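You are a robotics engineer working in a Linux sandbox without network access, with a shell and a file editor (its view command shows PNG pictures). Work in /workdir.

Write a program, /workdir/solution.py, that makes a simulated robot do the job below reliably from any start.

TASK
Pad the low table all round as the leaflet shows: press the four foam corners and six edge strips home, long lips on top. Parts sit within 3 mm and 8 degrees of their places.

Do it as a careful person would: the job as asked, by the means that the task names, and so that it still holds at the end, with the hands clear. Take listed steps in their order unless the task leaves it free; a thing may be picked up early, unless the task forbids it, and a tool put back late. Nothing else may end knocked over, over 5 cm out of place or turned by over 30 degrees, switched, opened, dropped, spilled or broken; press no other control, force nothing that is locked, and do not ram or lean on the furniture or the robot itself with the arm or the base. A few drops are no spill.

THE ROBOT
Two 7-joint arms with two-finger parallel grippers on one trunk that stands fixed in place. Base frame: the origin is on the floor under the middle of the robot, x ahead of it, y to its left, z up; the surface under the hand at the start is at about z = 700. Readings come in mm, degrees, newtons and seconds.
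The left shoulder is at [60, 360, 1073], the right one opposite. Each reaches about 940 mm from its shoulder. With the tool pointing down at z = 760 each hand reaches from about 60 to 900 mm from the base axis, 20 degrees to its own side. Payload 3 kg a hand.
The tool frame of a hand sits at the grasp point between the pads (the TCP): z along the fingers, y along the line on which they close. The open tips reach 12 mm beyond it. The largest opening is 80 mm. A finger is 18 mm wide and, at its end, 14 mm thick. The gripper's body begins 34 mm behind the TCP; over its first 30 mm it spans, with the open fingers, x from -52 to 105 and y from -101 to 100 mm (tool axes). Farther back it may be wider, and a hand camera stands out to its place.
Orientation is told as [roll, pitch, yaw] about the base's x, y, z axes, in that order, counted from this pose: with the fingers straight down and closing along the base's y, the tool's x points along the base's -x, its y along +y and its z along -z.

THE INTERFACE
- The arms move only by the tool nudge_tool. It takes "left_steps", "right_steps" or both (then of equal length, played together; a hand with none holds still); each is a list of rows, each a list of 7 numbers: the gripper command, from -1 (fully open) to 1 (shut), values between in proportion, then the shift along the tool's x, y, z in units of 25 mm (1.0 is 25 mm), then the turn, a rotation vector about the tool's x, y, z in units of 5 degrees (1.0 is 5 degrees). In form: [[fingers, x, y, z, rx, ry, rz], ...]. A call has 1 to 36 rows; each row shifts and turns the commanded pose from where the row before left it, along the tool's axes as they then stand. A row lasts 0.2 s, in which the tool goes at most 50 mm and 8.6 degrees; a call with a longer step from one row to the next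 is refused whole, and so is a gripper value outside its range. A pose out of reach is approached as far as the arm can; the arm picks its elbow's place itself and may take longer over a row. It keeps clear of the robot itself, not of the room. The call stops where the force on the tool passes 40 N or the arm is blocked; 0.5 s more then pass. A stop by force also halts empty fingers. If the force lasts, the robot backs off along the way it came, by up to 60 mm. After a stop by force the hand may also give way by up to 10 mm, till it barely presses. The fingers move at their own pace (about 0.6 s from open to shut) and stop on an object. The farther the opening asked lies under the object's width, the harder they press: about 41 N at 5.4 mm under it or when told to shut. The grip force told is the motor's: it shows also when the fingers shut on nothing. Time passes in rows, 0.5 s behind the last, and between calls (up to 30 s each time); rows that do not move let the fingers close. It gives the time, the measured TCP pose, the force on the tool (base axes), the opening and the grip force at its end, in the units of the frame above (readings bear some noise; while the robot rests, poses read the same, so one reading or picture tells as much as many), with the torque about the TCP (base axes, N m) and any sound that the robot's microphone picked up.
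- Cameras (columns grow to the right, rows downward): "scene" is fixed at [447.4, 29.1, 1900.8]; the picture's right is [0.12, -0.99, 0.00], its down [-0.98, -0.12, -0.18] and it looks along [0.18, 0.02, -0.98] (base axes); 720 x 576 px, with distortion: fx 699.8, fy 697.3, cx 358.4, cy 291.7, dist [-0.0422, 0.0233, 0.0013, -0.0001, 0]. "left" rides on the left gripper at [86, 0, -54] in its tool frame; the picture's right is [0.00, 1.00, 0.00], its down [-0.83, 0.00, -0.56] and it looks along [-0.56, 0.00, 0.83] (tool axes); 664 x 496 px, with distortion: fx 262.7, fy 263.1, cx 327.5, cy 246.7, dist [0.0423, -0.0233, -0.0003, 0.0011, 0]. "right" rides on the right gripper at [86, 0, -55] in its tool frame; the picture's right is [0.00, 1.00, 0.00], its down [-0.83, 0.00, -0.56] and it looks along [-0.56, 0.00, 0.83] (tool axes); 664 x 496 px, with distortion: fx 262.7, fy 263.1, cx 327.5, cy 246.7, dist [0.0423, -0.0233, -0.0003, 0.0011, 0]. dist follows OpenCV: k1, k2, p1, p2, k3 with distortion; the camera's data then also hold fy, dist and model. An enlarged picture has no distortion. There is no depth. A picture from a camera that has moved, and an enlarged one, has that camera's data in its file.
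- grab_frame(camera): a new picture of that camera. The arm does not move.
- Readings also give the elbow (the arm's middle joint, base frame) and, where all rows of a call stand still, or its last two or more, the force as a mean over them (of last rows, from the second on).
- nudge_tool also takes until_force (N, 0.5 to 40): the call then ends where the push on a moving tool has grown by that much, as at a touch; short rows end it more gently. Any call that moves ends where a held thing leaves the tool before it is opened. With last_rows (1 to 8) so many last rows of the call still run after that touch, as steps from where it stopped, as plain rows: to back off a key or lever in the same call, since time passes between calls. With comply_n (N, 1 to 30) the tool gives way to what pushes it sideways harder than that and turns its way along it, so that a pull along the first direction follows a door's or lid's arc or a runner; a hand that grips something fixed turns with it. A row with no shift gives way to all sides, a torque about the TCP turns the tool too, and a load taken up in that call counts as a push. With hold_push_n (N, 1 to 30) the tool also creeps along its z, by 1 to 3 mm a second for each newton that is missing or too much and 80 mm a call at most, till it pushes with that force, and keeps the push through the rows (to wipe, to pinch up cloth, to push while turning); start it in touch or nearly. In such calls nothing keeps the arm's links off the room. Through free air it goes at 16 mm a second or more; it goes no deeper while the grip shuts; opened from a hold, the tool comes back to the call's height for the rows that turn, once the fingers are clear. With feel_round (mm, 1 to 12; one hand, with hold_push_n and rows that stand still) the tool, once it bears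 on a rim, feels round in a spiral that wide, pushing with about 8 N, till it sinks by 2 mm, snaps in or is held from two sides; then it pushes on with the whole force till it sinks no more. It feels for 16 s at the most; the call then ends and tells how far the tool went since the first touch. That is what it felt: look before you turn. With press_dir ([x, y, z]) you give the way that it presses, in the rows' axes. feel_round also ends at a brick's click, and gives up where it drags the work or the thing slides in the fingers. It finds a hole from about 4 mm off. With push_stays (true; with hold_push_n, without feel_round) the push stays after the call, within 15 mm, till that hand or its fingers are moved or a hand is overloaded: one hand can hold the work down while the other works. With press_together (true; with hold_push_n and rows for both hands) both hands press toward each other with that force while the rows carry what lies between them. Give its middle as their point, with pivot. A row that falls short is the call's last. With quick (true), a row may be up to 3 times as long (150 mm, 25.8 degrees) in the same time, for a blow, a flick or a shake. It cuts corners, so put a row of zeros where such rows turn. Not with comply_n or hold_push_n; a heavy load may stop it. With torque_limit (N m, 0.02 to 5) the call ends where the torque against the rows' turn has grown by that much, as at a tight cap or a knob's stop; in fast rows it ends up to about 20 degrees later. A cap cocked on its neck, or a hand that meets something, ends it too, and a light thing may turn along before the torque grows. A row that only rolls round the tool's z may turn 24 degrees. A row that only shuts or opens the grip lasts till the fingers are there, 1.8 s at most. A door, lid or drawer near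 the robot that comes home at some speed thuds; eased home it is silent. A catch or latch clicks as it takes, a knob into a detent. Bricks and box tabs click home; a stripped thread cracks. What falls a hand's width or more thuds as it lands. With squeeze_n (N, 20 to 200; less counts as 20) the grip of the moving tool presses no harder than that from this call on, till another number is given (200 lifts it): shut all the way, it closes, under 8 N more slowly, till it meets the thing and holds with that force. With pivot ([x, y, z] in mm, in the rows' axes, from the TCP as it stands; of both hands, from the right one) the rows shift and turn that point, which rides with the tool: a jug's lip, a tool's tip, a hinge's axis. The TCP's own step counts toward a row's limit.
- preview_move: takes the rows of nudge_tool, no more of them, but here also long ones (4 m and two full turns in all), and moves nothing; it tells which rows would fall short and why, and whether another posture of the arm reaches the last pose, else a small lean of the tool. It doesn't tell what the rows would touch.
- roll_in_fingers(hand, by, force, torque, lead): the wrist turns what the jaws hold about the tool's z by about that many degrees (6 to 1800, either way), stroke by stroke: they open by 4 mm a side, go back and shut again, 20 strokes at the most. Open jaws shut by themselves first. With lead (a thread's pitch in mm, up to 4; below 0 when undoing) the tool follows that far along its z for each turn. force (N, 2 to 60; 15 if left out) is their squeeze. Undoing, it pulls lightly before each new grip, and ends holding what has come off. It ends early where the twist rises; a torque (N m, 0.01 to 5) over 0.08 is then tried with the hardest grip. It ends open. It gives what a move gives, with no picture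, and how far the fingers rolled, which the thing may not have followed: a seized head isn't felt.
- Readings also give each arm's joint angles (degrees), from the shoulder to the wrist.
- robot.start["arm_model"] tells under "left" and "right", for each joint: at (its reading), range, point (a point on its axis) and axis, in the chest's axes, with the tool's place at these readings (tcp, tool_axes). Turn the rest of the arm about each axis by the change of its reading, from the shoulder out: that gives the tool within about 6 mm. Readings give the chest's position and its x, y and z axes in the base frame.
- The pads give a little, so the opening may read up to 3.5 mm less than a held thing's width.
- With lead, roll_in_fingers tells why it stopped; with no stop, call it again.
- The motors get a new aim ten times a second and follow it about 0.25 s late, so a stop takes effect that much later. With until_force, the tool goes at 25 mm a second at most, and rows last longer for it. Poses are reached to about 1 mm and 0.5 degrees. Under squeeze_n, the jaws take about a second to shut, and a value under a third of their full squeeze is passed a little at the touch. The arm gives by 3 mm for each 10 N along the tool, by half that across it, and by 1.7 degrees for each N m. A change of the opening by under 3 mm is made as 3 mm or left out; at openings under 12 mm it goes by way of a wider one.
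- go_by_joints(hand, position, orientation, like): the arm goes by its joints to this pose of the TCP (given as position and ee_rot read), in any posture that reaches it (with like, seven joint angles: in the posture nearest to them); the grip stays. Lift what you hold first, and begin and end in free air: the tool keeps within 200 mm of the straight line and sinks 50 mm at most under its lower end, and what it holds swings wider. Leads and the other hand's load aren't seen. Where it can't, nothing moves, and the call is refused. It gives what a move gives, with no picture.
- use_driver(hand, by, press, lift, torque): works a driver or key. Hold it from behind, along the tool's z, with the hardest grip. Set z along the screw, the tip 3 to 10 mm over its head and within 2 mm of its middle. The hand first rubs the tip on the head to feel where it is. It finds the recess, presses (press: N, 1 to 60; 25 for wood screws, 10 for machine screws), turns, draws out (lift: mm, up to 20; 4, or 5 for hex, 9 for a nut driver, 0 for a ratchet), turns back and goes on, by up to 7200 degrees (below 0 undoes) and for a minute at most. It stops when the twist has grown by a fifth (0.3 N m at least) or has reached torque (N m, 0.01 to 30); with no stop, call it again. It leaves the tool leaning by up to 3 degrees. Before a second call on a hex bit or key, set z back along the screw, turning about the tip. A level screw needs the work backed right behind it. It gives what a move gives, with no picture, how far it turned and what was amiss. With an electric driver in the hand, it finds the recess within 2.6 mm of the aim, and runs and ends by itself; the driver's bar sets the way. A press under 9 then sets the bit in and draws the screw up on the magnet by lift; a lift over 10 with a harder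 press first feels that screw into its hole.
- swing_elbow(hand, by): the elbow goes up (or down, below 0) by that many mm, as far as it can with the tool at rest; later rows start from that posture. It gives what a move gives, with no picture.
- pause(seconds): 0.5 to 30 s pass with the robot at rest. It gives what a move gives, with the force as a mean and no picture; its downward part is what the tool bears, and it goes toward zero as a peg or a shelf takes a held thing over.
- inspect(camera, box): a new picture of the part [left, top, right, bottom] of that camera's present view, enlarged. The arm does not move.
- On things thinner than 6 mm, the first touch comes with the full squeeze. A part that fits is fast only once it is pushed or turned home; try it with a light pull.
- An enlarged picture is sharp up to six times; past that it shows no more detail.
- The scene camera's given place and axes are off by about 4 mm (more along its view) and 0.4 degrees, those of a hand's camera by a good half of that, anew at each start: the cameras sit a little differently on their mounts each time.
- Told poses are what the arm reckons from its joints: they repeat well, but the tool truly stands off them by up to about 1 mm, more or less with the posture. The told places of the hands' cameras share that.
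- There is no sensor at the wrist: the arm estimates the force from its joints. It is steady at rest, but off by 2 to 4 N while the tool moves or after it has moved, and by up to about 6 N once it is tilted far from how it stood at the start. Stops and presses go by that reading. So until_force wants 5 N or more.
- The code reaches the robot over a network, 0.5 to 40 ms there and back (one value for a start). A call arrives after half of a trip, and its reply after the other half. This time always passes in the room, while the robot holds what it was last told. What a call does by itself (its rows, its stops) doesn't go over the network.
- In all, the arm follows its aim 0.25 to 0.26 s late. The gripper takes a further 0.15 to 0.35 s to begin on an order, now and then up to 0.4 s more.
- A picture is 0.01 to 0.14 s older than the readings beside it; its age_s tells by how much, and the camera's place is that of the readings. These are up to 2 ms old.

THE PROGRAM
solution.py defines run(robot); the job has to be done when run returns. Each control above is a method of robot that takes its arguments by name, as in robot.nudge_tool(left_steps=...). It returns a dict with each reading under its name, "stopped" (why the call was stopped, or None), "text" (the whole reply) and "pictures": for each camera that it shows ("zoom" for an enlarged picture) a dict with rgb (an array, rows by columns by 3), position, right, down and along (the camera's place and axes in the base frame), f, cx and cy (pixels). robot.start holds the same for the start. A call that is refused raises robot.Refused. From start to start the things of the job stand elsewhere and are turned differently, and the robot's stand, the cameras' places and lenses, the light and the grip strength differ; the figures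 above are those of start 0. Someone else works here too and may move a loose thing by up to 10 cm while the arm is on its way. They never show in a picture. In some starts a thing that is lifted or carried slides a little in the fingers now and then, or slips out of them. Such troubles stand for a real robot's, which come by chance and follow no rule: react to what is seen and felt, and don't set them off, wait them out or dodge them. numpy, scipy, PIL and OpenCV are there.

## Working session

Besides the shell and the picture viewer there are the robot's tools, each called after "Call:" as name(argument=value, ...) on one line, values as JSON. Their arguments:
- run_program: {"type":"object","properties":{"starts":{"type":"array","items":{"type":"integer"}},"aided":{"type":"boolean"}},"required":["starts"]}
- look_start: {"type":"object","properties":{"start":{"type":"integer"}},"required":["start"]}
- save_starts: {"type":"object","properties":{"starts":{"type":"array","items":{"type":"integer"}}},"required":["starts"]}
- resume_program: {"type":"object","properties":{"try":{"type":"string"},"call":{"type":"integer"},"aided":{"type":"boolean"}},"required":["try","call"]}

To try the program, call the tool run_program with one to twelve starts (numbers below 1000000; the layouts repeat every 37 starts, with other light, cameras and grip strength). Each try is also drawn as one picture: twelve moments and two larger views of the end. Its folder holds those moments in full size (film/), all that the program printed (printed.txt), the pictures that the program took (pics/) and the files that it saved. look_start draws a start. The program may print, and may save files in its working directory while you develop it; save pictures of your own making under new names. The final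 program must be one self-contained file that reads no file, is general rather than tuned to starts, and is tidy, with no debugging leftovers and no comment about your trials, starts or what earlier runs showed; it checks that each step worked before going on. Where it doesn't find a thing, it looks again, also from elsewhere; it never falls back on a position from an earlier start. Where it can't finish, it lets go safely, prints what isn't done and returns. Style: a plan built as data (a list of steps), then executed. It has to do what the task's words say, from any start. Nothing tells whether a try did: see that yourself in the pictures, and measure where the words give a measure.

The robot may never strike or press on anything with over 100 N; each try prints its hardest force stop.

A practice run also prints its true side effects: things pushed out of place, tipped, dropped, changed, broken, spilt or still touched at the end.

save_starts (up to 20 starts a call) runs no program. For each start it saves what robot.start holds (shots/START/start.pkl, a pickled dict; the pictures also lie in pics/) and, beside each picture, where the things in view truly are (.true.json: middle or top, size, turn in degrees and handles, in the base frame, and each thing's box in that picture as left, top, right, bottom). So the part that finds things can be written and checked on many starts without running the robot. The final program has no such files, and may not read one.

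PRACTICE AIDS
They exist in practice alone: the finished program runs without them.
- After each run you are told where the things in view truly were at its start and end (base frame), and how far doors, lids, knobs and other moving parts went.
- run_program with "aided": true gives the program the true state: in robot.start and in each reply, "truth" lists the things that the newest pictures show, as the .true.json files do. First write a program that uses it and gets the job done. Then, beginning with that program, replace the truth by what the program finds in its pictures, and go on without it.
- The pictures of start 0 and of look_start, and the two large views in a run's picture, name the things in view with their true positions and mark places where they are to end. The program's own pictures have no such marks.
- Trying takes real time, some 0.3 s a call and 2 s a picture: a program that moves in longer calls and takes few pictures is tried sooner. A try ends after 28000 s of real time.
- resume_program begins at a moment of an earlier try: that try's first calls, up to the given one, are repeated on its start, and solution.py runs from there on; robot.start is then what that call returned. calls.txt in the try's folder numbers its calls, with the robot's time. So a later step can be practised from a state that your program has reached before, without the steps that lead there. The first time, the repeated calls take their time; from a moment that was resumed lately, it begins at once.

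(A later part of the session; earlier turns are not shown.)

```bash
cd /workdir && cat src/h_choices.py src/i_room.py
```

```text
# ---------------------------------------------------------------- choosing

OUTSIDE = {"strip": 40.0, "corner": 34.0}  # how far from its seat a guard comes down to the table's height
WAITING = {"strip": 40.0, "corner": -38.0}  # and how far out it waits, high up, for the other hand
HOVER = 80.0
STAND_OFF = 110.0  # how far from a guard the hand waits that is to take it over
OUT_OF_QUESTION = 1e3
RELAY = 4.0  # what it costs to stand a guard on the table's top on the way and take it anew
WORK_WIDTH = 820.0  # of the free room in front of the leaflet
NEAREST_FOOT = 365.0  # no foot of the table is set down nearer to the robot, where the bench ends


def ease(hand, poses, things, opening=None):
    """Postures for these tool poses, and how awkward or tight each is."""
    poses = np.asarray(poses).reshape(-1, 4, 4)
    joints, cost = np.zeros((len(poses), 7)), np.full(len(poses), np.inf)
    near = np.linalg.norm(apply_each(poses, (0, 0, -207)) - hand.arm.points[0], axis=1) < 830
    if near.any():
        joints[near], cost[near] = hand.arm.reach(poses[near])
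    near = np.isfinite(cost)
    if near.any():
        room = room_for_arm(hand.arm, poses[near], joints[near], things)
        if opening is not None:
            room = np.minimum(room, 10 + room_for(spread_over(poses[near], finger_shell(opening)), things))
        cost[near] += np.where(room < 5, np.inf, (np.maximum(16 - room, 0) / 10) ** 2)
    return joints, cost


def backdrop_poses(hand, table):
    """Tool poses in which the hand's camera sees the open fingers against the table's top, the easiest first."""
    options = list(itertools.product((-60, 0, 60), (-30, 0, 30), range(-90, 91, 15), (28, 12)))
    poses = np.array([shift(*apply(table.pose, (x, y, 0))) @ turn("z", yaw) @ turn("y", pitch) @ FINGERS_DOWN
                      @ shift(68, 0, -43) for x, y, yaw, pitch in options])
    rims = [(0, y, z) for y in (-70, 70) for z in (-22, 14)]
    eyes, rims = np.split(spread_over(inverse(table.pose) @ poses, [(86, 0, -54), *rims]), [1], axis=1)
    behind = eyes + (rims - eyes) * eyes[..., 2:] / (eyes - rims)[..., 2:]
    beyond = np.maximum(np.abs(behind[..., :2]) - TOP_SIZE[:2] / 2, 0).sum(axis=(1, 2))
    cost = ease(hand, poses, [table], 80)[1] + (beyond / 40) ** 2
    cost += [(np.hypot(x, y) / 300) ** 2 + (yaw / 300) ** 2 for x, y, yaw, _ in options]
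    return [poses[k] for k in np.argsort(cost) if np.isfinite(cost[k])]


def rate_blocks(hand, blocks, postures, table, things):
    """For each posture of the other arm, how hard it is for this hand to take up each of the blocks."""
    poses = [block.at(table, *stop) for stop in ((0, 0), (8, HOVER)) for block in blocks]
    joints, cost = ease(hand, poses, things)
    usable = np.tile(np.isfinite(cost).reshape(2, -1).all(axis=0), 2)
    room = np.zeros((len(postures), len(cost)))
    if usable.any():
        room[:, usable] = room_between(hand.body.other(hand).arm, postures, hand.arm, joints[usable])
    cost = cost + np.where(room < 14, np.inf, (np.maximum(65 - room, 0) / 28) ** 2)
    return cost.reshape(len(postures), 2, -1).max(axis=1) + [block.cost for block in blocks]


def stops_at(seat):
    """How far out and up a guard is held on its way to the seat, the last stop first."""
    return (0, 0), (OUTSIDE[seat.kind], 0), (WAITING[seat.kind], HOVER)


def rate_seat(hand, seat, table, others, blocked=True):
    """For each grip, how hard it is to bring a guard to this seat while the other hand backs the table up."""
    stops = [seat.at(table, *stop) for stop in stops_at(seat)]
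    poses = [stop @ grip.pose for stop in stops for grip in GRIPS[seat.kind]]
    things = table_with(table, seat.earlier) + others
    joints, cost = ease(hand, poses, things)
    cost = cost.reshape(len(stops), -1).max(axis=0) + [0.6 * seat.tried.count((hand, grip)) for grip in GRIPS[seat.kind]]
    usable = np.flatnonzero(np.isfinite(cost))
    if blocked and len(usable):
        postures = joints.reshape(len(stops), -1, 7)[::2, usable].reshape(-1, 7)
        blocks = rate_blocks(hand.body.other(hand), seat.blocks, postures, table, things).reshape(2, len(usable), -1)
        cost[usable] += blocks.max(axis=0).min(axis=1) / 2
    return cost


def rate_pick(hand, guard, things, grips=None):
    """For each grip, how hard it is to take this guard from where it lies."""
    grips = grips or GRIPS[guard.kind]
    things = [thing for thing in things if thing is not guard]
    lifted = spread_over([raised(guard.pose, height) for height in range(50, 160, 10)], guard.solid.points)
    tools = guard.pose @ np.array([grip.pose for grip in grips])
    usable = (tools[:, 2, 2] < -0.65) & (room_for(lifted, things).min() > 6)
    misses = np.array([sum(grip.resembles(missed) for missed in guard.missed) for grip in grips])
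    usable &= misses < 2
    cost = np.where(usable, [grip.cost for grip in grips] + 2 * misses, np.inf)
    if usable.any():
        poses = [raised(tool, height) for tool in tools[usable] for height in (0, 45, 90, 135)]
        opening = np.median([grip.opening for grip, use in zip(grips, usable) if use])
        cost[usable] += ease(hand, poses, things + [floor_under(guard)], opening)[1].reshape(-1, 4).max(axis=1)
    return cost


def spots_on(table, kind, things):
    """Free places in which a guard can stand upright on the table's top, those near the middle first."""
    places = [(0, 0), (-75, 0), (75, 0), *itertools.product((0, -70, 70), (-50, 50)), (-120, 0), (120, 0)]
    spots = np.array([table.pose @ shift(x, y, (TOP_SIZE[2] + FOAM) / 2) @ turn("z", yaw)
                      for x, y in places for yaw in range(0, 360, 30 if kind == "strip" else 45)])
    points = spread_over(spots, SOLIDS[kind].points)
    inside = (np.abs(apply(inverse(table.pose), points)[..., :2]) < TOP_SIZE[:2] / 2 - 30).all(axis=(1, 2))
    return spots[inside & (room_for(points, [thing for thing in things if thing.colour == "pink"]) > 22)][:30]


def slanted(spots, kind, tool, opening):
    """The spots with a guard that is held from the side tilted so far that it falls flat when it is let go."""
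    face = turn("x", 180 * (kind == "corner" and 0.1 < tool[2, 2] < 0.7))
    fingers = (face @ tool)[:3, 2]
    lean = np.arccos(np.clip(-fingers[2], -1, 1))
    tilt = twist(np.r_[0, 0, 0, unit(np.cross(fingers, (1e-6, 0, -1))) * max(lean - np.radians(34), 0)]) @ face
    lowest = apply(tilt, np.vstack([SOLIDS[kind].points, apply(tool, finger_shell(opening))]))[:, 2].min()
    return spots @ shift(z=-FOAM / 2 - lowest) @ tilt


def rate_spots(hand, spots, tool, things):
    """How hard it is to set a guard down at each spot, with the tool at this pose on it."""
    poses = [raised(spot @ tool, height) for spot in spots for height in (0, 60)]
    return ease(hand, poses, things)[1].reshape(-1, 2).max(axis=1)


def rate_onward(hands, spots, seat, table, others, things):
    """For each spot, how hard it is to take a guard from there to the seat."""
    at_seat = {hand: rate_seat(hand, seat, table, others) for hand in hands}
    at_seat = {hand: cost for hand, cost in at_seat.items() if np.isfinite(cost).any()}
    return np.array([min([(cost + rate_pick(hand, Thing(seat.kind, spot), things)).min() for hand, cost in at_seat.items()]
                         + [OUT_OF_QUESTION]) for spot in spots])


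def plan_handover(giver, hold, kind, table, things):
    """How the other hand can take a guard from the giver: the cost, the guard's pose over the table and the grip."""
    taker, opening = giver.body.other(giver), hold.opening
    shape = Solid(*HAND_PIECES, *finger_pieces(opening), *finger_pieces(hold.squeezed))
    options = []
    for grip in GRIPS[kind] + [each for each in HOLDS[kind] if each.pose[2, 2] < -0.8]:
        approach = [inverse(hold.pose) @ grip.pose @ shift(z=-back) for back in (0, 20, 45)]
        room = shape.distance(spread_over(approach, np.vstack([HAND_SHELL, finger_shell(grip.opening)]))).min()
        if room > 5:
            apart = (grip.pose - hold.pose)[:3, 2] * giver.arm.side
            across = twist(np.r_[0, 0, 0, Rotation.align_vectors([(0, 1, 0)], [apart])[0].as_rotvec()])
            options += [(grip.cost / 2 + (max(15 - room, 0) / 8) ** 2,
                         shift(540, 0, table.pose[2, 3] + 190) @ turn("z", yaw) @ turn("y", pitch) @ across, grip)
                        for yaw in (0, -25, 25) for pitch in range(0, 360, 30)]
    if not options:
        return np.inf, None, None
    cost, meetings, grips = map(np.array, zip(*options))
    tools = meetings @ np.array([grip.pose for grip in grips])
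    giving, giver_cost = ease(giver, meetings @ hold.pose, things)
    waiting, taker_cost = ease(taker, tools @ shift(z=-STAND_OFF), things)
    cost = cost + giver_cost + np.maximum(taker_cost, ease(taker, tools, things)[1])
    for k in np.argsort(cost):
        if np.isinf(cost[k]) or room_between(giver.arm, giving[k], taker.arm, waiting[k])[0, 0] > 15:
            return cost[k], meetings[k], grips[k]
    return np.inf, None, None


def best_hold(hands, guard, table, things):
    """The hand and the hold with which a guard can best be lifted and then stood on the table, or None."""
    holds, others = HOLDS[guard.kind], [thing for thing in things if thing is not guard]
    options = [(cost, hand, hold) for hand in hands
               for cost, hold in zip(rate_pick(hand, guard, things, holds), holds) if np.isfinite(cost)]
    best, spots = (np.inf, None), spots_on(table, guard.kind, others)
    for cost, hand, hold in sorted(options, key=lambda each: each[0]):
        if cost > best[0] - 1.5:
            break
        onward = rate_spots(hand, spots, hold.pose, others).min(initial=np.inf)
        if np.isinf(onward):
            onward = plan_handover(hand, hold, guard.kind, table, others)[0]
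        if np.isinf(onward):
            onward = 8 + rate_spots(hand, slanted(spots, guard.kind, hold.pose, hold.opening), hold.pose, others).min(initial=np.inf)
        best = min(best, (cost + onward, (hand, hold)), key=lambda each: each[0])
    return best[1]


def floor_under(guard):
    return Thing("floor", shift(z=apply(guard.pose, guard.solid.points)[:, 2].min()))


def share_out(hands, seats, guards, table, others, picks):
    """Gives each seat a guard, a hand and a grip so that all go as easily as may be, above all the first.

    picks(seat, hand, guard) rates the grips on a guard.  Returns for each seat the cost, the hand, the guard,
    the grip and whether the guard has to be set down on the way.
    """
    options = {}
    nothing = (OUT_OF_QUESTION, None, None, None, False)
    for seat in seats:
        direct = {hand: rate_seat(hand, seat, table, others) for hand in hands}
        relayed = RELAY + min(cost.min() for cost in direct.values())
        for hand, guard in itertools.product(hands, guards):
            if guard.kind == seat.kind:
                cost = np.minimum(direct[hand], relayed) + picks(seat, hand, guard)
                best = cost.argmin()
                if cost[best] < options.get((seat, guard), nothing)[0]:
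                    options[seat, guard] = cost[best], hand, guard, GRIPS[guard.kind][best], direct[hand][best] > relayed
    costs = np.reshape([options.get((seat, guard), nothing)[0] for seat in seats for guard in guards], (len(seats), -1))
    costs[0] -= OUT_OF_QUESTION * (costs[0] < OUT_OF_QUESTION)
    given = dict(zip(*linear_sum_assignment(costs)))
    return [options.get((seat, guards[given[k]]), nothing) if k in given else nothing for k, seat in enumerate(seats)]


def bearing_poses(table, filled, quarter):
    """Poses of two hands on opposite sides in which the table's top rests between their slanted fingers."""
    fingers = np.array([(0, -42, 0), (0, 42, 0)])
    for half_turn in (0, 180):
        side = turn("z", 90 * quarter + half_turn) @ shift(TOP_SIZE[quarter % 2] / 2)
        padded = room_for(apply(side, fingers)[:, None], [Thing(seat.kind, seat.pose) for seat in filled]) < 8
        rims = fingers + np.where(padded[:, None], (8.5, 0, -9.6), (-3.5, 0, -TOP_SIZE[2] / 2))
        rim = twist(np.r_[rims.mean(axis=0), np.cross((0, 1, 0), unit(rims[1] - rims[0]))])
        yield table @ side @ rim @ turn("y", 25) @ turn("z", 180) @ FINGERS_DOWN @ shift(9, 0, 2)


def outward(bearing):
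    """The level way from the table towards a hand that bears it."""
    return unit(-bearing[:3, 2] * (1, 1, 0))


def backed_off(bearing, by):
    return shift(*by * outward(bearing)) @ bearing


def best_bearing(hands, table, goal, filled, things):
    """How hard it is to carry the table to the goal, and the hands' poses for lifting it."""
    best = np.inf, None
    for quarter in range(4):
        if (table @ turn("z", 90 * quarter))[1, 0] > 0.4:
            poses = list(bearing_poses(table, filled, quarter))
            ends = [[pose, goal @ inverse(table) @ pose] for pose in poses]
            cost = sum(ease(hand, both, things)[1].max() for hand, both in zip(hands, ends))
            best = min(best, (cost, poses), key=lambda each: each[0])
    return best


def moved(pose, by, yaw):
    return shift(*(pose[:3, 3] + by)) @ turn("z", yaw) @ shift(*-pose[:3, 3]) @ pose


def out_of_place(pose, home):
    return np.linalg.norm((pose - home)[:2, 3]) > 42 or abs(wrap(heading(pose[:, 0]) - heading(home[:, 0]))) > 26


def rate_all_picks(hands, guard, things):
    """rate_pick for both hands; where no grip fits but a hold does, every grip is to be had at a price."""
    costs = {(hand, guard): rate_pick(hand, guard, things) for hand in hands}
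    if np.isinf(list(costs.values())).all():
        price = RELAY + min(rate_pick(hand, guard, things, HOLDS[guard.kind]).min() for hand in hands)
        costs = {pair: np.full(len(cost), price) for pair, cost in costs.items()}
    return costs


def on_top(table, pose):
    x, y, z = apply(inverse(table.pose), pose[:3, 3])
    return abs(x) < TOP_SIZE[0] / 2 and abs(y) < TOP_SIZE[1] / 2 and z > 0


def room_for_table(things, guards):
    """Whether the table, the first of these things, stands on the bench and clear of the leaflet and the guards."""
    table, legs, *_, leaflet = things
    feet = apply(table.pose, legs.solid.points)
    return (feet[:, 0].min() > NEAREST_FOOT and np.abs(feet[:, 1] - leaflet.pose[1, 3]).max() < WORK_WIDTH / 2
            and room_for(spread_over(table.pose, table.solid.points), [leaflet])[0] > 60
            and all(room_for(spread_over(guard.pose, guard.solid.points), things[:-1])[0] > 25
                    for guard in guards if guard.pose[2, 3] < table.pose[2, 3]))


def best_work_place(hands, seats, guards, table, fixtures, asides):
    """The pose nearest to the table's own in which these seats and the guards are within easy reach.

    It counts most that a guard for the first seat can be lifted at all, and next that it can be brought there.
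    """
    def bother(move):
        length, yaw = np.hypot(*move[:2]), move[2]
        return 0.3 * any(move) + 0.4 * (length > 45) + (length / 250) ** 2 + (yaw / 70) ** 2

    moves = itertools.product((0, -35, -65, -95, -125, -155, 45), {0, *asides}, (0, 12, -12, 23, -23))
    best = np.inf, table.pose
    for move in sorted(moves, key=bother):
        if bother(move) >= best[0]:
            break
        there = Thing("table", moved(table.pose, (*move[:2], 0), move[2]))
        things = table_with(there, seats[-1].earlier) + fixtures
        total = bother(move)
        if any(move):
            if not room_for_table(things, guards):
                continue
            total += best_bearing(hands, table.pose, there.pose, [], fixtures)[0] / 4
        far = max((seat for seat in seats if seat.kind == "strip"), key=lambda seat: seat.at(there)[0, 3])
        reach = min(rate_seat(hand, far, there, fixtures, blocked=False).min() for hand in hands)
        if total + min(reach - 0.9, 20) >= best[0]:
            continue
        placed = [Thing(guard.kind, there.pose @ inverse(table.pose) @ guard.pose) if on_top(table, guard.pose) else guard
                  for guard in guards]
        picks = {pair: cost for guard in placed if guard.kind == seats[0].kind
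                 for pair, cost in rate_all_picks(hands, guard, things).items()}
        total += 100 * all(np.isinf(cost).all() for cost in picks.values())
        if total >= best[0]:
            continue
        picks |= {pair: cost for guard in placed if guard.kind != seats[0].kind
                  for pair, cost in rate_all_picks(hands, guard, things).items()}
        costs = [cost for cost, *_ in share_out(hands, seats, placed, there, fixtures, lambda _, *pair: picks[pair])]
        total += np.linalg.norm(np.clip(np.subtract(costs, 1.0), 0, 20)) + 30 * (costs[0] >= OUT_OF_QUESTION)
        best = min(best, (total, there.pose), key=lambda each: each[0])
    return best[1]


# ---------------------------------------------------------------- what the robot knows of the room

BENCH = 700.0
WANTED = {"strip": 6, "corner": 4}


def levelled(pose):
    """The pose of a guard that stands upright in the same place."""
    return shift(*pose[:3, 3]) @ turn("z", heading(pose[:, 1]) - 90)


class Room:
    def __init__(self, body):
        self.body = body
        self.cameras = {hand: Camera() for hand in body.hands}
        self.table = None
        self.guards = []
        self.fixtures = []

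    @property
    def things(self):
        return [self.table, Thing("legs", shift(), self.table), *self.fixtures, *self.guards] if self.table else []

    def carried_by(self, carrier):
        return [guard for guard in self.guards if guard.carrier is carrier]

    def missing(self, kind):
        return WANTED[kind] - sum(guard.kind == kind for guard in self.guards)

    def look(self, hand):
        picture = self.body.call("grab_frame", camera=hand.name)["pictures"][hand.name]
        return View(picture, self.cameras[hand], self.body.hands, hand)

    def refit(self, thing, views, doubt, reaches=(12, 6, 3, 2), focus=None):
        """Corrects the thing's pose by the pictures; leaves it and tells so if they do not show it there."""
        before = thing.pose
        share, count = fit({thing: doubt}, views, self.things, reaches, focus)
        if share < 0.5 or count < 20:
            thing.pose = before
            return False
        return True

    def in_sight(self, thing, views):
        """Whether enough of the thing's outline would show in these pictures to tell if it is there."""
        return sum(len(view.outline(thing, self.things)[0]) for view in views) >= 50

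    def find_table(self, views):
        known = self.table is not None
        self.table = self.table or Thing("table", shift(z=BENCH + TABLE_HEIGHT))
        if known and self.refit(self.table, views, (10, 10, 5, 3, 3, 5), (20, 10, 5, 3, 2)):
            return True
        before = self.table.pose
        chart = from_above(views, "yellow", before[2, 3], [])
        for pose in itertools.islice(matches(chart, self.table.solid, before[2, 3]), 3):
            self.table.pose = pose @ turn("z", 180 * (pose[:3, 0] @ before[:3, 0] < 0))
            if self.refit(self.table, views, (30, 30, 20, 8, 8, 8), (25, 12, 6, 3, 2)):
                return True
        self.table.pose = before
        self.table = self.table if known else None
        return False

    def find_guards(self, views, any_attitude=False):
        """Looks for the missing guards round the table's feet and on its top."""
        top = self.table.pose[2, 3] + TOP_SIZE[2] / 2
        for ground, kind in itertools.product((top - TABLE_HEIGHT + 4, top), WANTED):
            if self.missing(kind):
                chart = from_above(views, "pink", ground + FOAM / 2, self.things)
                for pose in matches(chart, SOLIDS[kind], ground + FOAM / 2):
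                    if self.missing(kind) and (ground < top or on_top(self.table, pose)):
                        found = self.identify(kind, pose, views, any_attitude=any_attitude)
                        self.guards += [guard for _, guard in sorted(found, key=lambda each: -each[0] - 0.25 * each[1].upright)[:1]]

    def identify(self, kind, pose, views, instead_of=None, any_attitude=False):
        """Tries each way of lying at this place; returns the guards that fit and how well, the best first."""
        others = [thing for thing in self.things if thing is not instead_of]
        poses = [levelled(pose) @ turn("z", yaw) @ turn("y", roll) for roll in ROLLS[kind] for yaw in (0, 180)]
        if any_attitude:
            poses = tumbled(SOLIDS[kind], pose[:3, 3], views, others)
        elif min(gap(pose, each)[1] for each in poses) > 12:
            poses += [pose, pose @ turn("x", 180)]
        found = []
        for start in poses:
            guard, tilt = Thing(kind, start), 12 if any_attitude else 4
            share, count = fit({guard: (12, 12, 12, tilt, tilt, 12)}, views, others + [guard], (8, 4, 2))
            alone = room_for(spread_over(guard.pose, 0.7 * guard.solid.points), [each for each in others if each in self.guards])[0] > 0
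            if share > 0.62 and count >= 25 and alone:
                found.append((share, guard))
        return sorted(found, key=lambda each: -each[0])

    def turn_strips_alike(self):
        """From afar a strip hardly shows where it is open; until a closer look it counts as lying like most."""
        strips = [guard for guard in self.guards if guard.kind == "strip"]
        mouths = sum(strip.pose[:3, 0] for strip in strips)
        for strip in strips:
            strip.pose = levelled(strip.pose) @ turn("z", 180 * (levelled(strip.pose)[:3, 0] @ mouths < 0))

    def keep_off_leaflet(self):
        """The leaflet leans back from just behind the guards, between their two groups."""
        x, y, z = np.array([guard.pose[:3, 3] for guard in self.guards]).T
        self.fixtures = [Thing("leaflet", shift(x.max() + 80, (y.min() + y.max()) / 2, np.median(z) - FOAM / 2))]
```

```bash
cd /workdir && ls runs | tail -14 && cat br.sh && grep -n "TROUBLE" runs/049_start51/log.txt | cut -c1-170 | head -60
```

```text
048_start31
048_start8
049_start10
049_start12
049_start25
049_start26
049_start30
049_start31
049_start42
049_start51
049_start55
049_start60
049_start70
049_start72
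#!/bin/bash
# brief log of a run: br.sh dir
grep -v " fit \| park \|rest_on_top\| both \|TROUBLE in [^p]\|heard: snap" $1/log.txt | sed 's/  */ /g;s/the commanded pose.*\(\[[^]]*\] \[[^]]*\] \[[^]]*\]\)$/\1/;s/the force on the tool changed by as much as was asked/touch/;s/ of the / /' | cut -c1-${W:-230}
96:  TROUBLE in take_places the strip is not in the fingers
97:  TROUBLE in pad the strip is not in the fingers
113:  TROUBLE in pad the strip is not where it was
132:  TROUBLE in take_places there is no room for the right hand at the table's edge
133:  TROUBLE in pad there is no room for the right hand at the table's edge
182:  TROUBLE in pad the strip has slid in the fingers
203:  TROUBLE in pad stopped in row 3 (right hand): the held thing left the tool; the commanded pose is now the measured one
247:  TROUBLE in take_places there is no room for the right hand at the table's edge
248:  TROUBLE in pad there is no room for the right hand at the table's edge
291:  TROUBLE in close_on the fingers do not get round the strip
292:  TROUBLE in pad the fingers do not get round the strip
361:  TROUBLE in draw_along_top stopped in row 3 (right hand): the held thing left the tool; the commanded pose is now the measured one
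362:  TROUBLE in push_on stopped in row 3 (right hand): the held thing left the tool; the commanded pose is now the measured one
365:  TROUBLE in press there is no room for the right hand at the table's edge
366:  TROUBLE in pad there is no room for the right hand at the table's edge
376:  TROUBLE in press there is no room for the right hand at the table's edge
377:  TROUBLE in pad there is no room for the right hand at the table's edge
387:  TROUBLE in press there is no room for the right hand at the table's edge
388:  TROUBLE in pad there is no room for the right hand at the table's edge
398:  TROUBLE in press there is no room for the right hand at the table's edge
399:  TROUBLE in pad there is no room for the right hand at the table's edge
409:  TROUBLE in press there is no room for the right hand at the table's edge
410:  TROUBLE in pad there is no room for the right hand at the table's edge
420:  TROUBLE in press there is no room for the right hand at the table's edge
421:  TROUBLE in pad there is no room for the right hand at the table's edge
431:  TROUBLE in press there is no room for the right hand at the table's edge
432:  TROUBLE in pad there is no room for the right hand at the table's edge
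```

```bash
cd /workdir && cat src/b_arms.py src/f_routes.py
```

```text
# ---------------------------------------------------------------- the arms and what they may hit

FINGERTIP = 12.0


def box_points(low, high, spacing):
    """Points spread over the faces of a box."""
    axes = [np.linspace(a, b, int(np.ceil((b - a) / spacing)) + 1) for a, b in zip(low, high)]
    grid = np.array(list(itertools.product(*axes)))
    return grid[(np.isclose(grid, low) | np.isclose(grid, high)).any(axis=1)]


def beads(start, end, radius):
    """Spheres (x, y, z, radius) along a line."""
    count = int(np.ceil(np.linalg.norm(np.subtract(end, start)) / (0.7 * radius))) + 1
    return np.c_[np.linspace(start, end, count), np.full(count, radius)]


def finger_pieces(opening):
    """Points on the boxes that make up both fingers, in the tool frame."""
    half = opening / 2
    finger = [box_points((-9, half, -6), (9, half + 14, FINGERTIP), 9),
              box_points((-10, half + 8, -34), (10, half + 26, -20), 10)]
    return finger + [piece * (1, -1, 1) for piece in finger]


def finger_shell(opening):
    return np.vstack(finger_pieces(opening))


# Points on the boxes that make up the gripper's body and its camera, in the tool frame.
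HAND_PIECES = [box_points((-14, -102, -60), (14, 102, -34), 15), box_points((-31, -102, -100), (31, 102, -60), 21),
               box_points((-52, -16, -100), (-31, 16, -50), 17), box_points((68, -16, -76), (105, 16, -34), 15),
               box_points((31, -10, -115), (70, 10, -65), 20)]
HAND_SHELL = np.vstack(HAND_PIECES)
HAND_BEADS = np.vstack([beads((0, -76, -67), (0, 76, -67), 40), beads((-30, 0, -75), (-30, 0, -76), 30),
                        beads((86, 0, -54), (45, 0, -100), 27), beads((0, -18, -12), (0, 18, -12), 28),
                        beads((0, 0, -125), (0, 0, -255), 52)])


class Arm:
    """Kinematics and a bead model of one arm; the methods take many postures at once."""

    def __init__(self, start, name):
        model = start["arm_model"][name]
        chest = shift(*start["chest position"])
        chest[:3, :3] = np.array(start["chest axes"]).T
        self.side = 1 if name == "left" else -1
        self.zero = np.radians(model["at"])
        self.low, self.high = np.radians(model["range"]).T
        self.points = apply(chest, model["point"])
        self.axes = unit(np.array(model["axis"]) @ chest[:3, :3].T)
        self.tool = shift(*model["tcp"])
        self.tool[:3, :3] = Rotation.from_matrix(np.array(model["tool_axes"]).T).as_matrix()
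        self.tool = chest @ self.tool
        self.links, self.beads = self.make_beads()

    def make_beads(self):
        shoulder, _, upper, elbow, wrist, _, _ = self.points
        forearm = unit(self.axes[4] * np.sign(self.axes[4] @ (wrist - elbow)))
        inward = -self.side * self.axes[5]
        flange = apply(self.tool, (0, 0, -207))
        grip = turn("z", 45 * self.side)
        handle = beads(apply(grip, (40, 0, -125)), apply(grip, (75, 0, -125)), 30)
        hand = np.vstack([HAND_BEADS, handle])
        groups = [(2, beads(shoulder, upper, 68)),
                  (3, beads(elbow - 50 * self.axes[3], elbow + 50 * self.axes[3], 66)),
                  (4, beads(wrist - 340 * forearm, wrist - 210 * forearm, 62)),
                  (4, beads(wrist - 190 * forearm + 45 * inward, wrist - 60 * forearm + 88 * inward, 40)),
                  (4, beads(wrist + 75 * inward, wrist + 10 * inward, 56)),
                  (5, beads(wrist, flange, 56)),
                  (6, np.c_[apply(self.tool, hand[:, :3]), hand[:, 3]])]
        return np.concatenate([[link] * len(group) for link, group in groups]), np.vstack([g for _, g in groups])

    def frames(self, joints):
        """How each link has moved from the model's posture."""
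        turned = np.atleast_2d(joints) - self.zero
        steps = np.zeros(turned.shape + (4, 4))
        rotations = Rotation.from_rotvec((turned[..., None] * self.axes).reshape(-1, 3)).as_matrix()
        steps[..., :3, :3] = rotations.reshape(turned.shape + (3, 3))
        steps[..., :3, 3] = self.points - np.einsum("njab,jb->nja", steps[..., :3, :3], self.points)
        steps[..., 3, 3] = 1
        for joint in range(1, 7):
            steps[:, joint] = steps[:, joint - 1] @ steps[:, joint]
        return steps

    def spheres(self, joints):
        frames = self.frames(joints)[:, self.links]
        return np.einsum("nbij,bj->nbi", frames[..., :3, :3], self.beads[:, :3]) + frames[..., :3, 3]

    def solve(self, poses, joints, rounds=25, elbow_up=1.0):
        """Postures near the given ones for these tool poses, and whether they get there."""
        poses = np.asarray(poses).reshape(-1, 4, 4)
        joints = np.array(np.broadcast_to(joints, (len(poses), 7)))
        for _ in range(rounds):
            frames = self.frames(joints)
            tools = frames[:, 6] @ self.tool
            spin = Rotation.from_matrix(poses[:, :3, :3] @ tools[:, :3, :3].transpose(0, 2, 1)).as_rotvec()
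            error = np.c_[(poses[:, :3, 3] - tools[:, :3, 3]) / 300, spin]
            axes = np.einsum("njab,jb->nja", frames[..., :3, :3], self.axes)
            points = np.einsum("njab,jb->nja", frames[..., :3, :3], self.points) + frames[..., :3, 3]
            columns = np.concatenate([np.cross(axes, tools[:, None, :3, 3] - points) / 300, axes], axis=2)
            jacobian = columns.transpose(0, 2, 1)
            back = columns @ np.linalg.inv(jacobian @ columns + 1e-3 * np.eye(6))
            pull = 0.2 * self.comfort(joints, elbow_up)
            step = pull + np.einsum("nij,nj->ni", back, error - np.einsum("nij,nj->ni", jacobian, pull))
            step /= np.maximum(1, np.abs(step).max(axis=1, keepdims=True) / 0.4)
            joints = np.clip(joints + step, self.low, self.high)
        return joints, np.linalg.norm(error, axis=1) < 0.008

    def reach(self, poses):
        """Postures for these tool poses, and how awkward each is: 0 at ease, 1 at a limit, inf out of reach."""
        poses = np.asarray(poses).reshape(-1, 4, 4)
        joints = np.tile(np.radians([0, 30, 0, 105, 0, 45, -45.0]), (len(poses), 1))
        way = poses[:, :3, 3] - self.points[0]
        joints[:, 0] = np.arctan2(way[:, 1], way[:, 0]) * self.axes[0, 2]
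        frames = self.frames(joints)[:, 6]
        spin = poses[:, :3, :3] @ (frames @ self.tool)[:, :3, :3].transpose(0, 2, 1)
        joints[:, 6] += np.einsum("ni,ni->n", Rotation.from_matrix(spin).as_rotvec(), frames[:, :3, :3] @ self.axes[6])
        joints, there = self.solve(poses, np.clip(joints, self.low, self.high))
        stretch = (80 - np.degrees(joints[:, 3])) / 45
        strain = np.maximum.reduce([stretch, (35 - self.slack(joints)) / 27, np.zeros(len(poses))]) ** 2
        return joints, np.where(there & (strain <= 1), strain, np.inf)

    def comfort(self, joints, elbow_up):
        """The way in which the arm would like its joints to go: elbow up, away from the stops."""
        margin = np.radians(15)
        pull = np.maximum(self.low + margin - joints, 0) - np.maximum(joints - self.high + margin, 0)
        pull[:, 2] -= elbow_up * joints[:, 2]
        return 2 * pull

    def slack(self, joints):
        """The least room that any joint has left, in degrees."""
        return np.degrees(np.minimum(joints - self.low, self.high - joints).min(axis=-1))


# ---------------------------------------------------------------- keeping clear

def spread_over(poses, points):
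    """The points of a frame at each of its poses."""
    poses = np.asarray(poses).reshape(-1, 4, 4)
    return np.einsum("nij,pj->npi", poses[:, :3, :3], points) + poses[:, None, :3, 3]


def apply_each(poses, point):
    return spread_over(poses, [point])[:, 0]


def room_for(points, things, radii=0.0):
    """For each row of points, the least distance to any of the things."""
    room = np.full(len(points), 1e3)
    for thing in things:
        room = np.minimum(room, (thing.solid.distance(apply(inverse(thing.place), points)) - radii).min(axis=1))
    return room


def room_for_arm(arm, poses, joints, things):
    """The least distance of the gripper's body and of the arm's links from the things."""
    links = arm.beads[:, 3] > 45
    return np.minimum(room_for(spread_over(poses, HAND_SHELL), things),
                      room_for(arm.spheres(joints)[:, links], things, arm.beads[links, 3]))


def room_between(arm, joints, other, other_joints):
    """The least distance between two arms, for each pair of their postures."""
    theirs = other.spheres(other_joints)
    radii = arm.beads[:, 3, None] + np.tile(other.beads[:, 3], len(theirs))
    return np.array([(cdist(mine, theirs.reshape(-1, 3)) - radii).min(axis=0).reshape(len(theirs), -1).min(axis=1)
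                     for mine in arm.spheres(joints)])


def swing(start, goal, long_way):
    """Poses from start to goal, turning about the upright either way round."""
    first, last = heading(start[:3, 1]), heading(goal[:3, 1])
    yaw = wrap(last - first)
    yaw -= 360 * np.sign(yaw) * long_way
    unturned = shift(*goal[:3, 3]) @ turn("z", -yaw) @ shift(*-goal[:3, 3]) @ goal
    length, angle = gap(start, unturned)
    count = int(np.ceil(max(length / 40, (abs(yaw) + angle) / 8, 1)))
    way = [between(start, unturned, (k + 1) / count) for k in range(count)]
    for k, pose in enumerate(way):
        pose[:3, :3] = turn("z", yaw * (k + 1) / count)[:3, :3] @ pose[:3, :3]
    return way


def follow(arm, way, joints):
    """The postures along a way, or None where the arm cannot follow it."""
    postures = []
    for pose in way:
        joints, there = arm.solve(pose, joints, rounds=6, elbow_up=0)
        if not there[0] or arm.slack(joints)[0] < 3:
            return None
        postures.append(joints[0])
    return np.array(postures)


def routes(arm, start, goal, cruise, middle):
    """Ways up from the start, across and down to the goal, the best first; they come in from the middle if one is given."""
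    side = arm.points[0] * (1, 0.9, 1) + (430, 0, 0)
    options = [(0, "inward", 130), (0, "inward", 80)] * (middle is not None)
    options += [(0, None, 0), (-40, None, 0), (90, None, 0), (0, "aside", 0), (200, None, 0), (120, "aside", 0)]
    for (extra, detour, by), long_way in itertools.product(options, (False, True)):
        up, over = (raised(pose, max(cruise + extra - pose[2, 3], 0)) for pose in (start, goal))
        across = swing(up, over, long_way)
        if detour == "aside":
            via = across[len(across) // 2]
            via = shift(*(side - via[:3, 3]) * (1, 1, 0)) @ via
            across = swing(up, via, False) + swing(via, over, False)
        elif detour == "inward":
            inward = (middle - over[:3, 3]) * (1, 1, 0)
            via = shift(*inward * min(1, by / (np.linalg.norm(inward) + 1))) @ over
            across = swing(up, via, long_way) + divide([via, over], 20, 8)
        yield divide([start, up], 35, 8) + across + divide([over, goal], 35, 8)


def plan_route(hand, goal, cruise, things):
    """A way to the goal that keeps the arm and its load off the things and the other arm, or None.

    A load goes over the table, the first of the things, where it would not fall far.
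    """
    other = hand.body.other(hand)
    held = [thing for thing in things if thing.carrier is hand]
    others = [thing for thing in things if thing.carrier is not hand]
    load = np.vstack([finger_shell(hand.asked)] + [apply(thing.pose, thing.solid.points) for thing in held])
    for way in routes(hand.arm, hand.pose, goal, cruise, things[0].pose[:3, 3] if held else None):
        poses = [hand.pose] + way
        joints = follow(hand.arm, poses, hand.joints)
        if joints is not None:
            rooms = (room_between(hand.arm, joints, other.arm, other.joints)[:, 0],
                     room_for_arm(hand.arm, poses, joints, others), room_for(spread_over(poses, load), others))
            if all(room.min() > min(20, room[0] - 4, room[-1] - 4) for room in rooms) and rooms[0][-1] > 8:
                return way
    return None
```

```bash
cd /workdir && W=190 ./br.sh runs/049_start51 | sed -n 20,110p
```

```text
#126 t=208 draw_back one corner first long side
 #129 off_seat [-33.7 -11.9 -0.3] err [ 0.1 -0.2 -0.7] dyaw 0.3 tilt 6.0/6
 #134 draw_along_top 65.9 [ 0.8 1.2 0.6 -3.1 -2.2 -0. ]
 #153 line_up aside 0.0
 #177 push_home True past 0.6 F -0.14 [ 0.5 -0.5 -1.3] hold [-2.1 -0.4 -0.3] curve -13:6 -11:8 -10:9 -9:10/-0.2 -9:12/-0.2 -8:11/-0.1 -7:13/-0.1 -6:15/-0.1 -6:17/-0.2 -3:16/-0.2 0:12/-0.2 2:
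 #177 push_on aside 0.0
#183 t=260 pad the other corner first long side
 #184 choose right [ 617.3 -403.6 735.3] grip 7 
 #187 examine True err [-0.9 -1.1 0.3] dyaw 0.4 tilt 0.6/90 0.95 0.0 0.05 0.56
 #194 close_on short [-0. 0. 0.2] [-1.9 -0.1 0.2]
 #200 take_places block 2 err [0.8 1.6 4.6] dyaw -0.2 tilt 5.8/6
 #208 stopped in row 13 (right hand): touch; [] [0.7, -2.0, -0.1] [-1.9, 0.7, 2.1]
 #211 stopped in row 1 (right hand): the held thing left the tool; [] [0.7, -2.1, -0.1] [-1.4, 0.0, 1.0]
 #220 draw_along_top 47.7 [-0.5 -0.7 -0.3 -1.4 5.5 -0.9]
 #236 line_up aside 0.0
 #249 push_home True past 0.31 F -2.45 [ 0.5 -2.3 2.6] hold [ 0. -1.5 0.5] curve -10:2 -9:3 -8:5 -7:5 -5:4 -3:3 -2:4 -1:5 0:5 0:3
 #249 push_on aside 0.0
#255 t=351 pad one strip first long side
 #255 choose right [ 782.9 -355.6 735. ] grip 3 
 #258 examine True err [ 0.5 -2.5 2.4] dyaw -0.1 tilt 0.4/90 0.98 0.78 0.7 0.82 0.78 0.83 0.72 0.74 0.82 0.82
 #265 close_on short [ 0.1 -0. -0.2] [-0.2 -0.9 3.1]
 #268 stopped in row 10 (right hand): the held thing left the tool; [0.7, -2.2, 0.3] [-0.3, -0.3, 2.1] [ 780.2 -356. 839.4]
 TROUBLE in pad the strip is not in the fingers
#275 t=384 recover
#279 t=388 search
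#283 t=395 pad one strip first long side
 #283 choose right [ 855.7 -355.3 733.3] grip 3 
 #286 examine True err [ 0.1 -2.6 0.3] dyaw -0.1 tilt 0.5/90 1.0 0.82 0.74 0.82 0.8 0.79 0.78 0.78 0.79 0.81
 TROUBLE in pad the strip is not where it was
#288 t=407 recover
#288 t=407 search
#292 t=413 pad one strip first long side
 #292 choose right [ 751.4 -356.1 727.5] grip 9 
 #297 examine False err [-0.7 3.1 1.4] dyaw -0.7 tilt 117.5/158 0.72 0.67 0.74 0.67 0.73 0.76 0.87 1.0 0.75 0.8
 #297 choose left [711.6 315.7 738.4] grip 3 
 #300 examine True err [3. 0.2 3. ] dyaw -0.1 tilt 0.5/90 1.0 0.83 0.81 0.84 0.81 0.82 0.73 0.72 0.83 0.8
 #310 close_on short [ 0. -0. -0.1] [ 0. -2.4 0.2]
 TROUBLE in pad there is no room for the right hand at the table's edge
#312 t=453 recover
#312 t=453 set_down 
 #316 stopped in row 9 (left hand): touch; [] [0.8, -2.3, 1.2] [-0.2, -2.6, 1.3]
#325 t=475 search
#329 t=484 pad one strip first long side
 #329 choose right [522.5 -7.2 869.4] grip 11 
 #333 examine True err [ 1.1 -6. -4. ] dyaw 0.3 tilt 2.4/96 0.99 0.82 0.87 0.88 0.82 0.79 0.62 0.43 0.84 0.78
 #342 close_on short [ 0.1 -0. -0.1] [-0.3 2.2 2.1]
 #346 by joints [-20.5 -5.2 4.7 123.3 0.5 62. -81. ] 519.1
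 #350 take_places block 2 err [0.9 0.1 0.9] dyaw 0.1 tilt 6.1/6
 #373 off_seat [-18.6 -0. 3.2] err [ 3.8 -0.7 0.5] dyaw -0.6 tilt 6.1/6
 #385 line_up aside 1.97
 #424 push_home False past 2.54 F -3.83 [ 3.3 -1.8 1.2] hold [-5. 1.9 2.1] curve -10:2 -9:2 -7:3 -7:4 -7:6 -6:8 -5:10/-0.0 -5:11/-0.1 -4:13/-0.1 -4:15/-0.1 -2:15/-0.2 -2:16/-0.1 -1:18/-0.2 -
 #424 push_on aside 0.0
 #428 off_seat [0.6 4. 1.1] err [ 2.6 -0.1 0.4] dyaw -0.5 tilt 5.6/5
#428 t=598 draw_back one strip first long side
 #431 off_seat [-41.3 3.6 -6.3] err [ 2.8 -2.8 1.2] dyaw -0.5 tilt 7.4/6
 TROUBLE in pad the strip has slid in the fingers
#431 t=601 recover
#431 t=601 set_down 
 #435 stopped in row 8 (right hand): touch; [] [0.9, -0.9, 0.3] [-0.6, -2.5, 1.4]
#444 t=620 search
#448 t=628 pad one strip first long side
 #448 choose right [496.2 -77.1 870.7] grip 9 
 #453 examine True err [-0.8 1.3 2.4] dyaw -0.5 tilt 3.5/84 0.97 0.87 0.92 0.86 0.78 0.8 0.71 0.79 0.8 0.8
 #466 close_on short [-0.1 0.1 0.2] [-0.2 -0.6 0. ]
 #468 stopped in row 3 (right hand): the held thing left the tool; [-0.9, -0.7, -0.1] [-0.8, -1.1, -0.3] [497.2 -79.9 966.6]
 TROUBLE in pad stopped in row 3 (right hand): the held thing left the tool; the commanded pose is now the measured one
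#471 t=666 recover
#475 t=671 search
#491 t=699 pad one strip first long side
 #491 choose left [785.1 314.6 734.7] grip 2 
 #496 examine True err [ 3.2 -0.6 3.3] dyaw -0.0 tilt 0.6/90 1.0 0.78 0.73 0.84 0.8 0.84 0.79 0.72 0.83 0.8
 #507 close_on short [ 0.1 0. -0.3] [-0.3 -1.3 0.9]
 TROUBLE in pad there is no room for the right hand at the table's edge
#509 t=738 recover
#509 t=738 set_down 
 #513 stopped in row 9 (left hand): touch; [] [0.5, -1.7, 2.6] [0.5, -0.1, 0.8]
#522 t=761 search
#526 t=766 pad one strip first long side
 #526 choose right [547. 61. 871.1] grip 9 
 #529 examine True err [ 1.6 -5.2 -2.8] dyaw -0.5 tilt 2.2/95 0.96 0.77 0.64 0.79 0.82 0.77 0.51 0.36 0.84 0.72
 #539 close_on short [-0.1 0.1 0.3] [ 0.6 -1.1 1.7]
 #546 take_places block 2 err [1.3 0.8 0.9] dyaw -0.6 tilt 5.9/6
 #569 line_up aside 0.0
 #586 push_home True past 0.47 F -3.97 [ 2.6 -3.9 1.8] hold [-0.8 -1. 2.2] curve -8:-1 -7:-1 -6:-2 -4:-1 -4:1 -2:1 -2:2 -0:4 0:3 0:3
 #586 push_on aside 0.0
#598 t=860 pad the other strip first long side
 #598 choose right [ 799. -403.4 735. ] grip 3 
 #601 examine True err [-0.2 -2.7 0.9] dyaw -0.3 tilt 0.6/90 1.0 0.83 0.71 0.86 0.76 0.82 0.78 0.76 0.81 0.81
 #605 stopped in row 5 (right hand): touch; [] [0.9, -1.8, 1.4] [-1.3, -1.3, 1.7]
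 TROUBLE in pad the fingers do not get round the strip
#606 t=875 recover
```

```bash
cd /workdir && for s in 10 30 60; do echo == $s; grep -n -B4 -A3 "TROUBLE in push_on\|TROUBLE in line_up" runs/049_start$s/log.txt | sed 's/  */ /g' | cut -c1-210 | head -24; done; echo; grep -n -B12 -A3 "fallen short" runs/049_start42/log.txt | sed 's/  */ /g' | cut -c1-200 | head -30
```

```text
== 10
143- #400 draw_along_top 48.2 [ 1. -2.7 -3.8 3.1 2.1 0.1]
144- #402 fit corner left ok 0.74 81 moved [ 0.4 -0.7 0.2 -0.2 -0.1 0.5] err [-1.8 -0.1 -0.8] dyaw 0.8 tilt 2.8/89 open 48.2 9.9N gap 5.6
145- #402 fit table None ok 0.97 128 moved [ 0.4 1.4 -0.1 -0.3 0.1 -0.3] err [-0.9 1.1 1.5] dyaw -0.0 tilt 3.1/3 
146- #403 stopped in row 6 (left hand): the held thing left the tool; the commanded pose is now the measured one ['heard: thud'] [-1.2, 0.4, 1.2] [-1.1, 0.5, 0.4] [726.6 309.2 881.8]
147: TROUBLE in line_up stopped in row 6 (left hand): the held thing left the tool; the commanded pose is now the measured one
148: TROUBLE in push_on stopped in row 6 (left hand): the held thing left the tool; the commanded pose is now the measured one
149- #420 fit corner table FAIL 0.01 1 moved [0. 0. 0. 0. 0. 0.] err [ 33.3 26.7 131.6] dyaw -59.3 tilt 3.2/90 
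150- TROUBLE in pad the corner has come off the edge
151-#420 t=573 recover
--
225- #639 fit table None ok 0.83 78 moved [-0.6 0.3 -0.8 -0.1 -0.3 -0.5] err [ 0.4 -1.1 0.4] dyaw -1.0 tilt 3.4/3 
226- #644 fit corner left ok 0.95 102 moved [-1.2 -1.7 1.8 2.5 -1.8 1.2] err [0.1 0.7 1.7] dyaw -0.9 tilt 6.4/91 open 66.0 18.1N gap 2.6
227- #644 fit table None ok 0.85 95 moved [ 0.1 0.1 0.1 -0.1 0. 0. ] err [ 0.5 -1.1 0.5] dyaw -1.0 tilt 3.4/3 
228- #645 stopped in row 3 (left hand): the force on the tool changed by as much as was asked; the commanded pose now li [] [-1.8, -0.7, 0.4] [-0.9, 0.6, -0.7]
229: TROUBLE in line_up stopped in row 3 (left hand): the force on the tool changed by as much as was asked; the commanded pose now lies on the row's line, as far along as th
230: TROUBLE in push_on stopped in row 3 (left hand): the force on the tool changed by as much as was asked; the commanded pose now lies on the row's line, as far along as th
231- #649 fit corner left ok 0.92 101 moved [ 0.1 0. -0.4 -0.5 0.2 0.2] err [-0.6 0.2 1.2] dyaw -0.6 tilt 3.2/89 open 66.0 16.5N gap 2.8
232- #649 fit table None ok 0.88 185 moved [ 2. -0. -1.7 0.2 -0.3 0.5] err [ 2. 0.2 -1.1] dyaw -0.4 tilt 3.8/3 
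233- #649 off_seat [-25.3 0.3 4.7] err [ 2. 0.2 -1.1] dyaw -0.4 tilt 3.8/3
--
241- #660 fit table None ok 0.94 34 moved [-0.4 0. 0.2 0. 0.1 -0.2] err [ 1.6 -0.8 -0.5] dyaw -0.6 tilt 3.7/3 
242- #666 fit corner left ok 0.93 102 moved [-0.3 -0.2 0.6 0.1 -1. -0.3] err [-0.9 0.5 0.9] dyaw -0.5 tilt 4.5/91 open 66.0 16.3N gap 2.8
243- #666 fit table None ok 0.95 52 moved [-0.2 -0. 0.2 0. 0.1 -0. ] err [ 1.3 -0.8 -0.3] dyaw -0.7 tilt 3.6/3 
244- #667 stopped in row 3 (left hand): the force on the tool changed by as much as was asked; the commanded pose now li [] [-3.1, 0.4, 4.5] [-0.5, 2.0, 0.3]
== 30
239- #697 fit table None ok 0.75 87 moved [ 1.3 -0.6 -0.9 -0.3 -0. 0.1] err [2.5 0.8 1. ] dyaw 0.1 tilt 2.9/3 
240- #703 fit strip left ok 0.96 100 moved [-0.9 -0.7 -0.1 -0.8 -7.9 0.2] err [-0.8 -0.9 0.6] dyaw 0.2 tilt 8.4/99 open 34.6 22.4N gap 2.0
241- #703 fit table None ok 0.73 108 moved [ 1.2 -0.2 -0.2 -0.1 -0. -0.1] err [3.8 0.5 0.9] dyaw 0.0 tilt 2.9/3 
242- #704 stopped in row 3 (left hand): the force on the tool changed by as much as was asked; the commanded pose now li [] [0.9, -1.6, -0.2] [0.8, -1.1, 0.9]
243: TROUBLE in line_up stopped in row 3 (left hand): the force on the tool changed by as much as was asked; the commanded pose now lies on the row's line, as far along as th
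244: TROUBLE in push_on stopped in row 3 (left hand): the force on the tool changed by as much as was asked; the commanded pose now lies on the row's line, as far along as th
245- #708 fit strip left ok 0.98 98 moved [ 0.9 0.7 0.2 3.8 -2.9 1.7] err [-0.8 -0.5 0.9] dyaw 0.0 tilt 7.8/95 open 34.4 21.1N gap 0.2
246- #708 fit table None ok 0.78 297 moved [-3.5 -2.1 1.1 0.3 0.1 -0.4] err [-0.6 -0.1 2. ] dyaw -0.3 tilt 2.8/3 
247- #708 off_seat [-21.9 3. 0.9] err [-0.6 -0.1 2. ] dyaw -0.3 tilt 2.8/3
== 60
151- #460 fit table None ok 0.66 78 moved [-1.7 -0.5 -0.9 -0.2 -0.1 -0. ] err [ 0.4 -2. -0.6] dyaw 0.2 tilt 5.4/6 
152- #466 fit corner right ok 0.97 93 moved [-0.1 0.8 0.2 -0.7 3.2 -1.9] err [ 0.4 -0.9 0.5] dyaw -0.8 tilt 5.0/92 open 65.6 20.0N gap 5.5
153- #466 fit table None ok 0.72 112 moved [-1.6 -1.5 -2.9 -0.8 -0.6 0.2] err [-0.5 -4.4 -3.6] dyaw 0.4 tilt 6.2/6 
154- #467 stopped in row 3 (right hand): the force on the tool changed by as much as was asked; the commanded pose now l [] [0.4, -1.2, -0.6] [-0.8, 0.4, 0.2]
155: TROUBLE in line_up stopped in row 3 (right hand): the force on the tool changed by as much as was asked; the commanded pose now lies on the row's line, as far along as t
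156: TROUBLE in push_on stopped in row 3 (right hand): the force on the tool changed by as much as was asked; the commanded pose now lies on the row's line, as far along as t
157- #471 fit corner right ok 0.98 97 moved [ 0.1 -0. 0. -0.1 0.3 -0. ] err [ 1. -0.5 0.2] dyaw -1.2 tilt 5.7/96 open 65.6 20.5N gap 5.6
158- #471 fit table None ok 0.73 179 moved [ 2.9 3.9 4.3 -0.1 -0.1 -0.1] err [ 1.6 -0.7 0.8] dyaw -0.7 tilt 6.3/6 
159- #471 off_seat [-22.1 -5.3 -0.6] err [ 1.6 -0.7 0.8] dyaw -0.7 tilt 6.3/6

159- #435 ['heard: snap'] [-5.9, 1.5, 3.6] [-0.1, -1.3, 0.7]
160- #436 push_home True past 0.16 F 2.19 [-1. -3.1 2.3] hold [-0.3 -1.7 0.6] curve -10:5 -8:6 -7:5 -6:5 -4:5 -3:5 -1:6 0:6 0:-0
161- #436 push_on aside 0.0
162- #442 fit table None ok 0.93 266 moved [-1.3 2.2 -0.5 -1.5 -0.9 -0.8] err [ 3.2 -0.9 -1.2] dyaw -0.2 tilt 6.6/5 
163-#442 t=629 pad the other corner of the second long side
164- #442 choose NONE
165-#442 t=629 move_table 
166-#442 t=629 carry_table 
167- #446 fit table None ok 0.57 341 moved [-0.3 -1.8 0.4 1.3 0.7 0.8] err [ 2. -1.3 -0.7] dyaw 0.5 tilt 5.3/5 
168- #449 both [1.4 9.8 0.2] [ -6.4 -15.8 3.1] err [ 0.8 -0.5 -0.6] dyaw 0.5 tilt 5.3/5
169- #450 both [ 2.5 12. -8.8] [ -5.4 -13.9 -7.6] err [ 0.9 4.4 -53.4] dyaw 0.5 tilt 5.3/5
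170- #451 both [ 4.2 11.7 -5.9] [ -4.9 -12.9 -4.5] err [ 0.9 3.6 -53. ] dyaw 0.8 tilt 6.6/6
171: TROUBLE in both the hands have fallen short
172: TROUBLE in carry_table the hands have fallen short
173: TROUBLE in move_table the hands have fallen short
174: TROUBLE in pad the hands have fallen short
175-#458 t=690 recover
176-#458 t=690 search
177- #462 fit table None ok 0.88 362 moved [-2.7 1.7 2.5 0.1 0.2 -0.5] err [-0.5 -0.3 1.2] dyaw 0.2 tilt 6.5/6 
```

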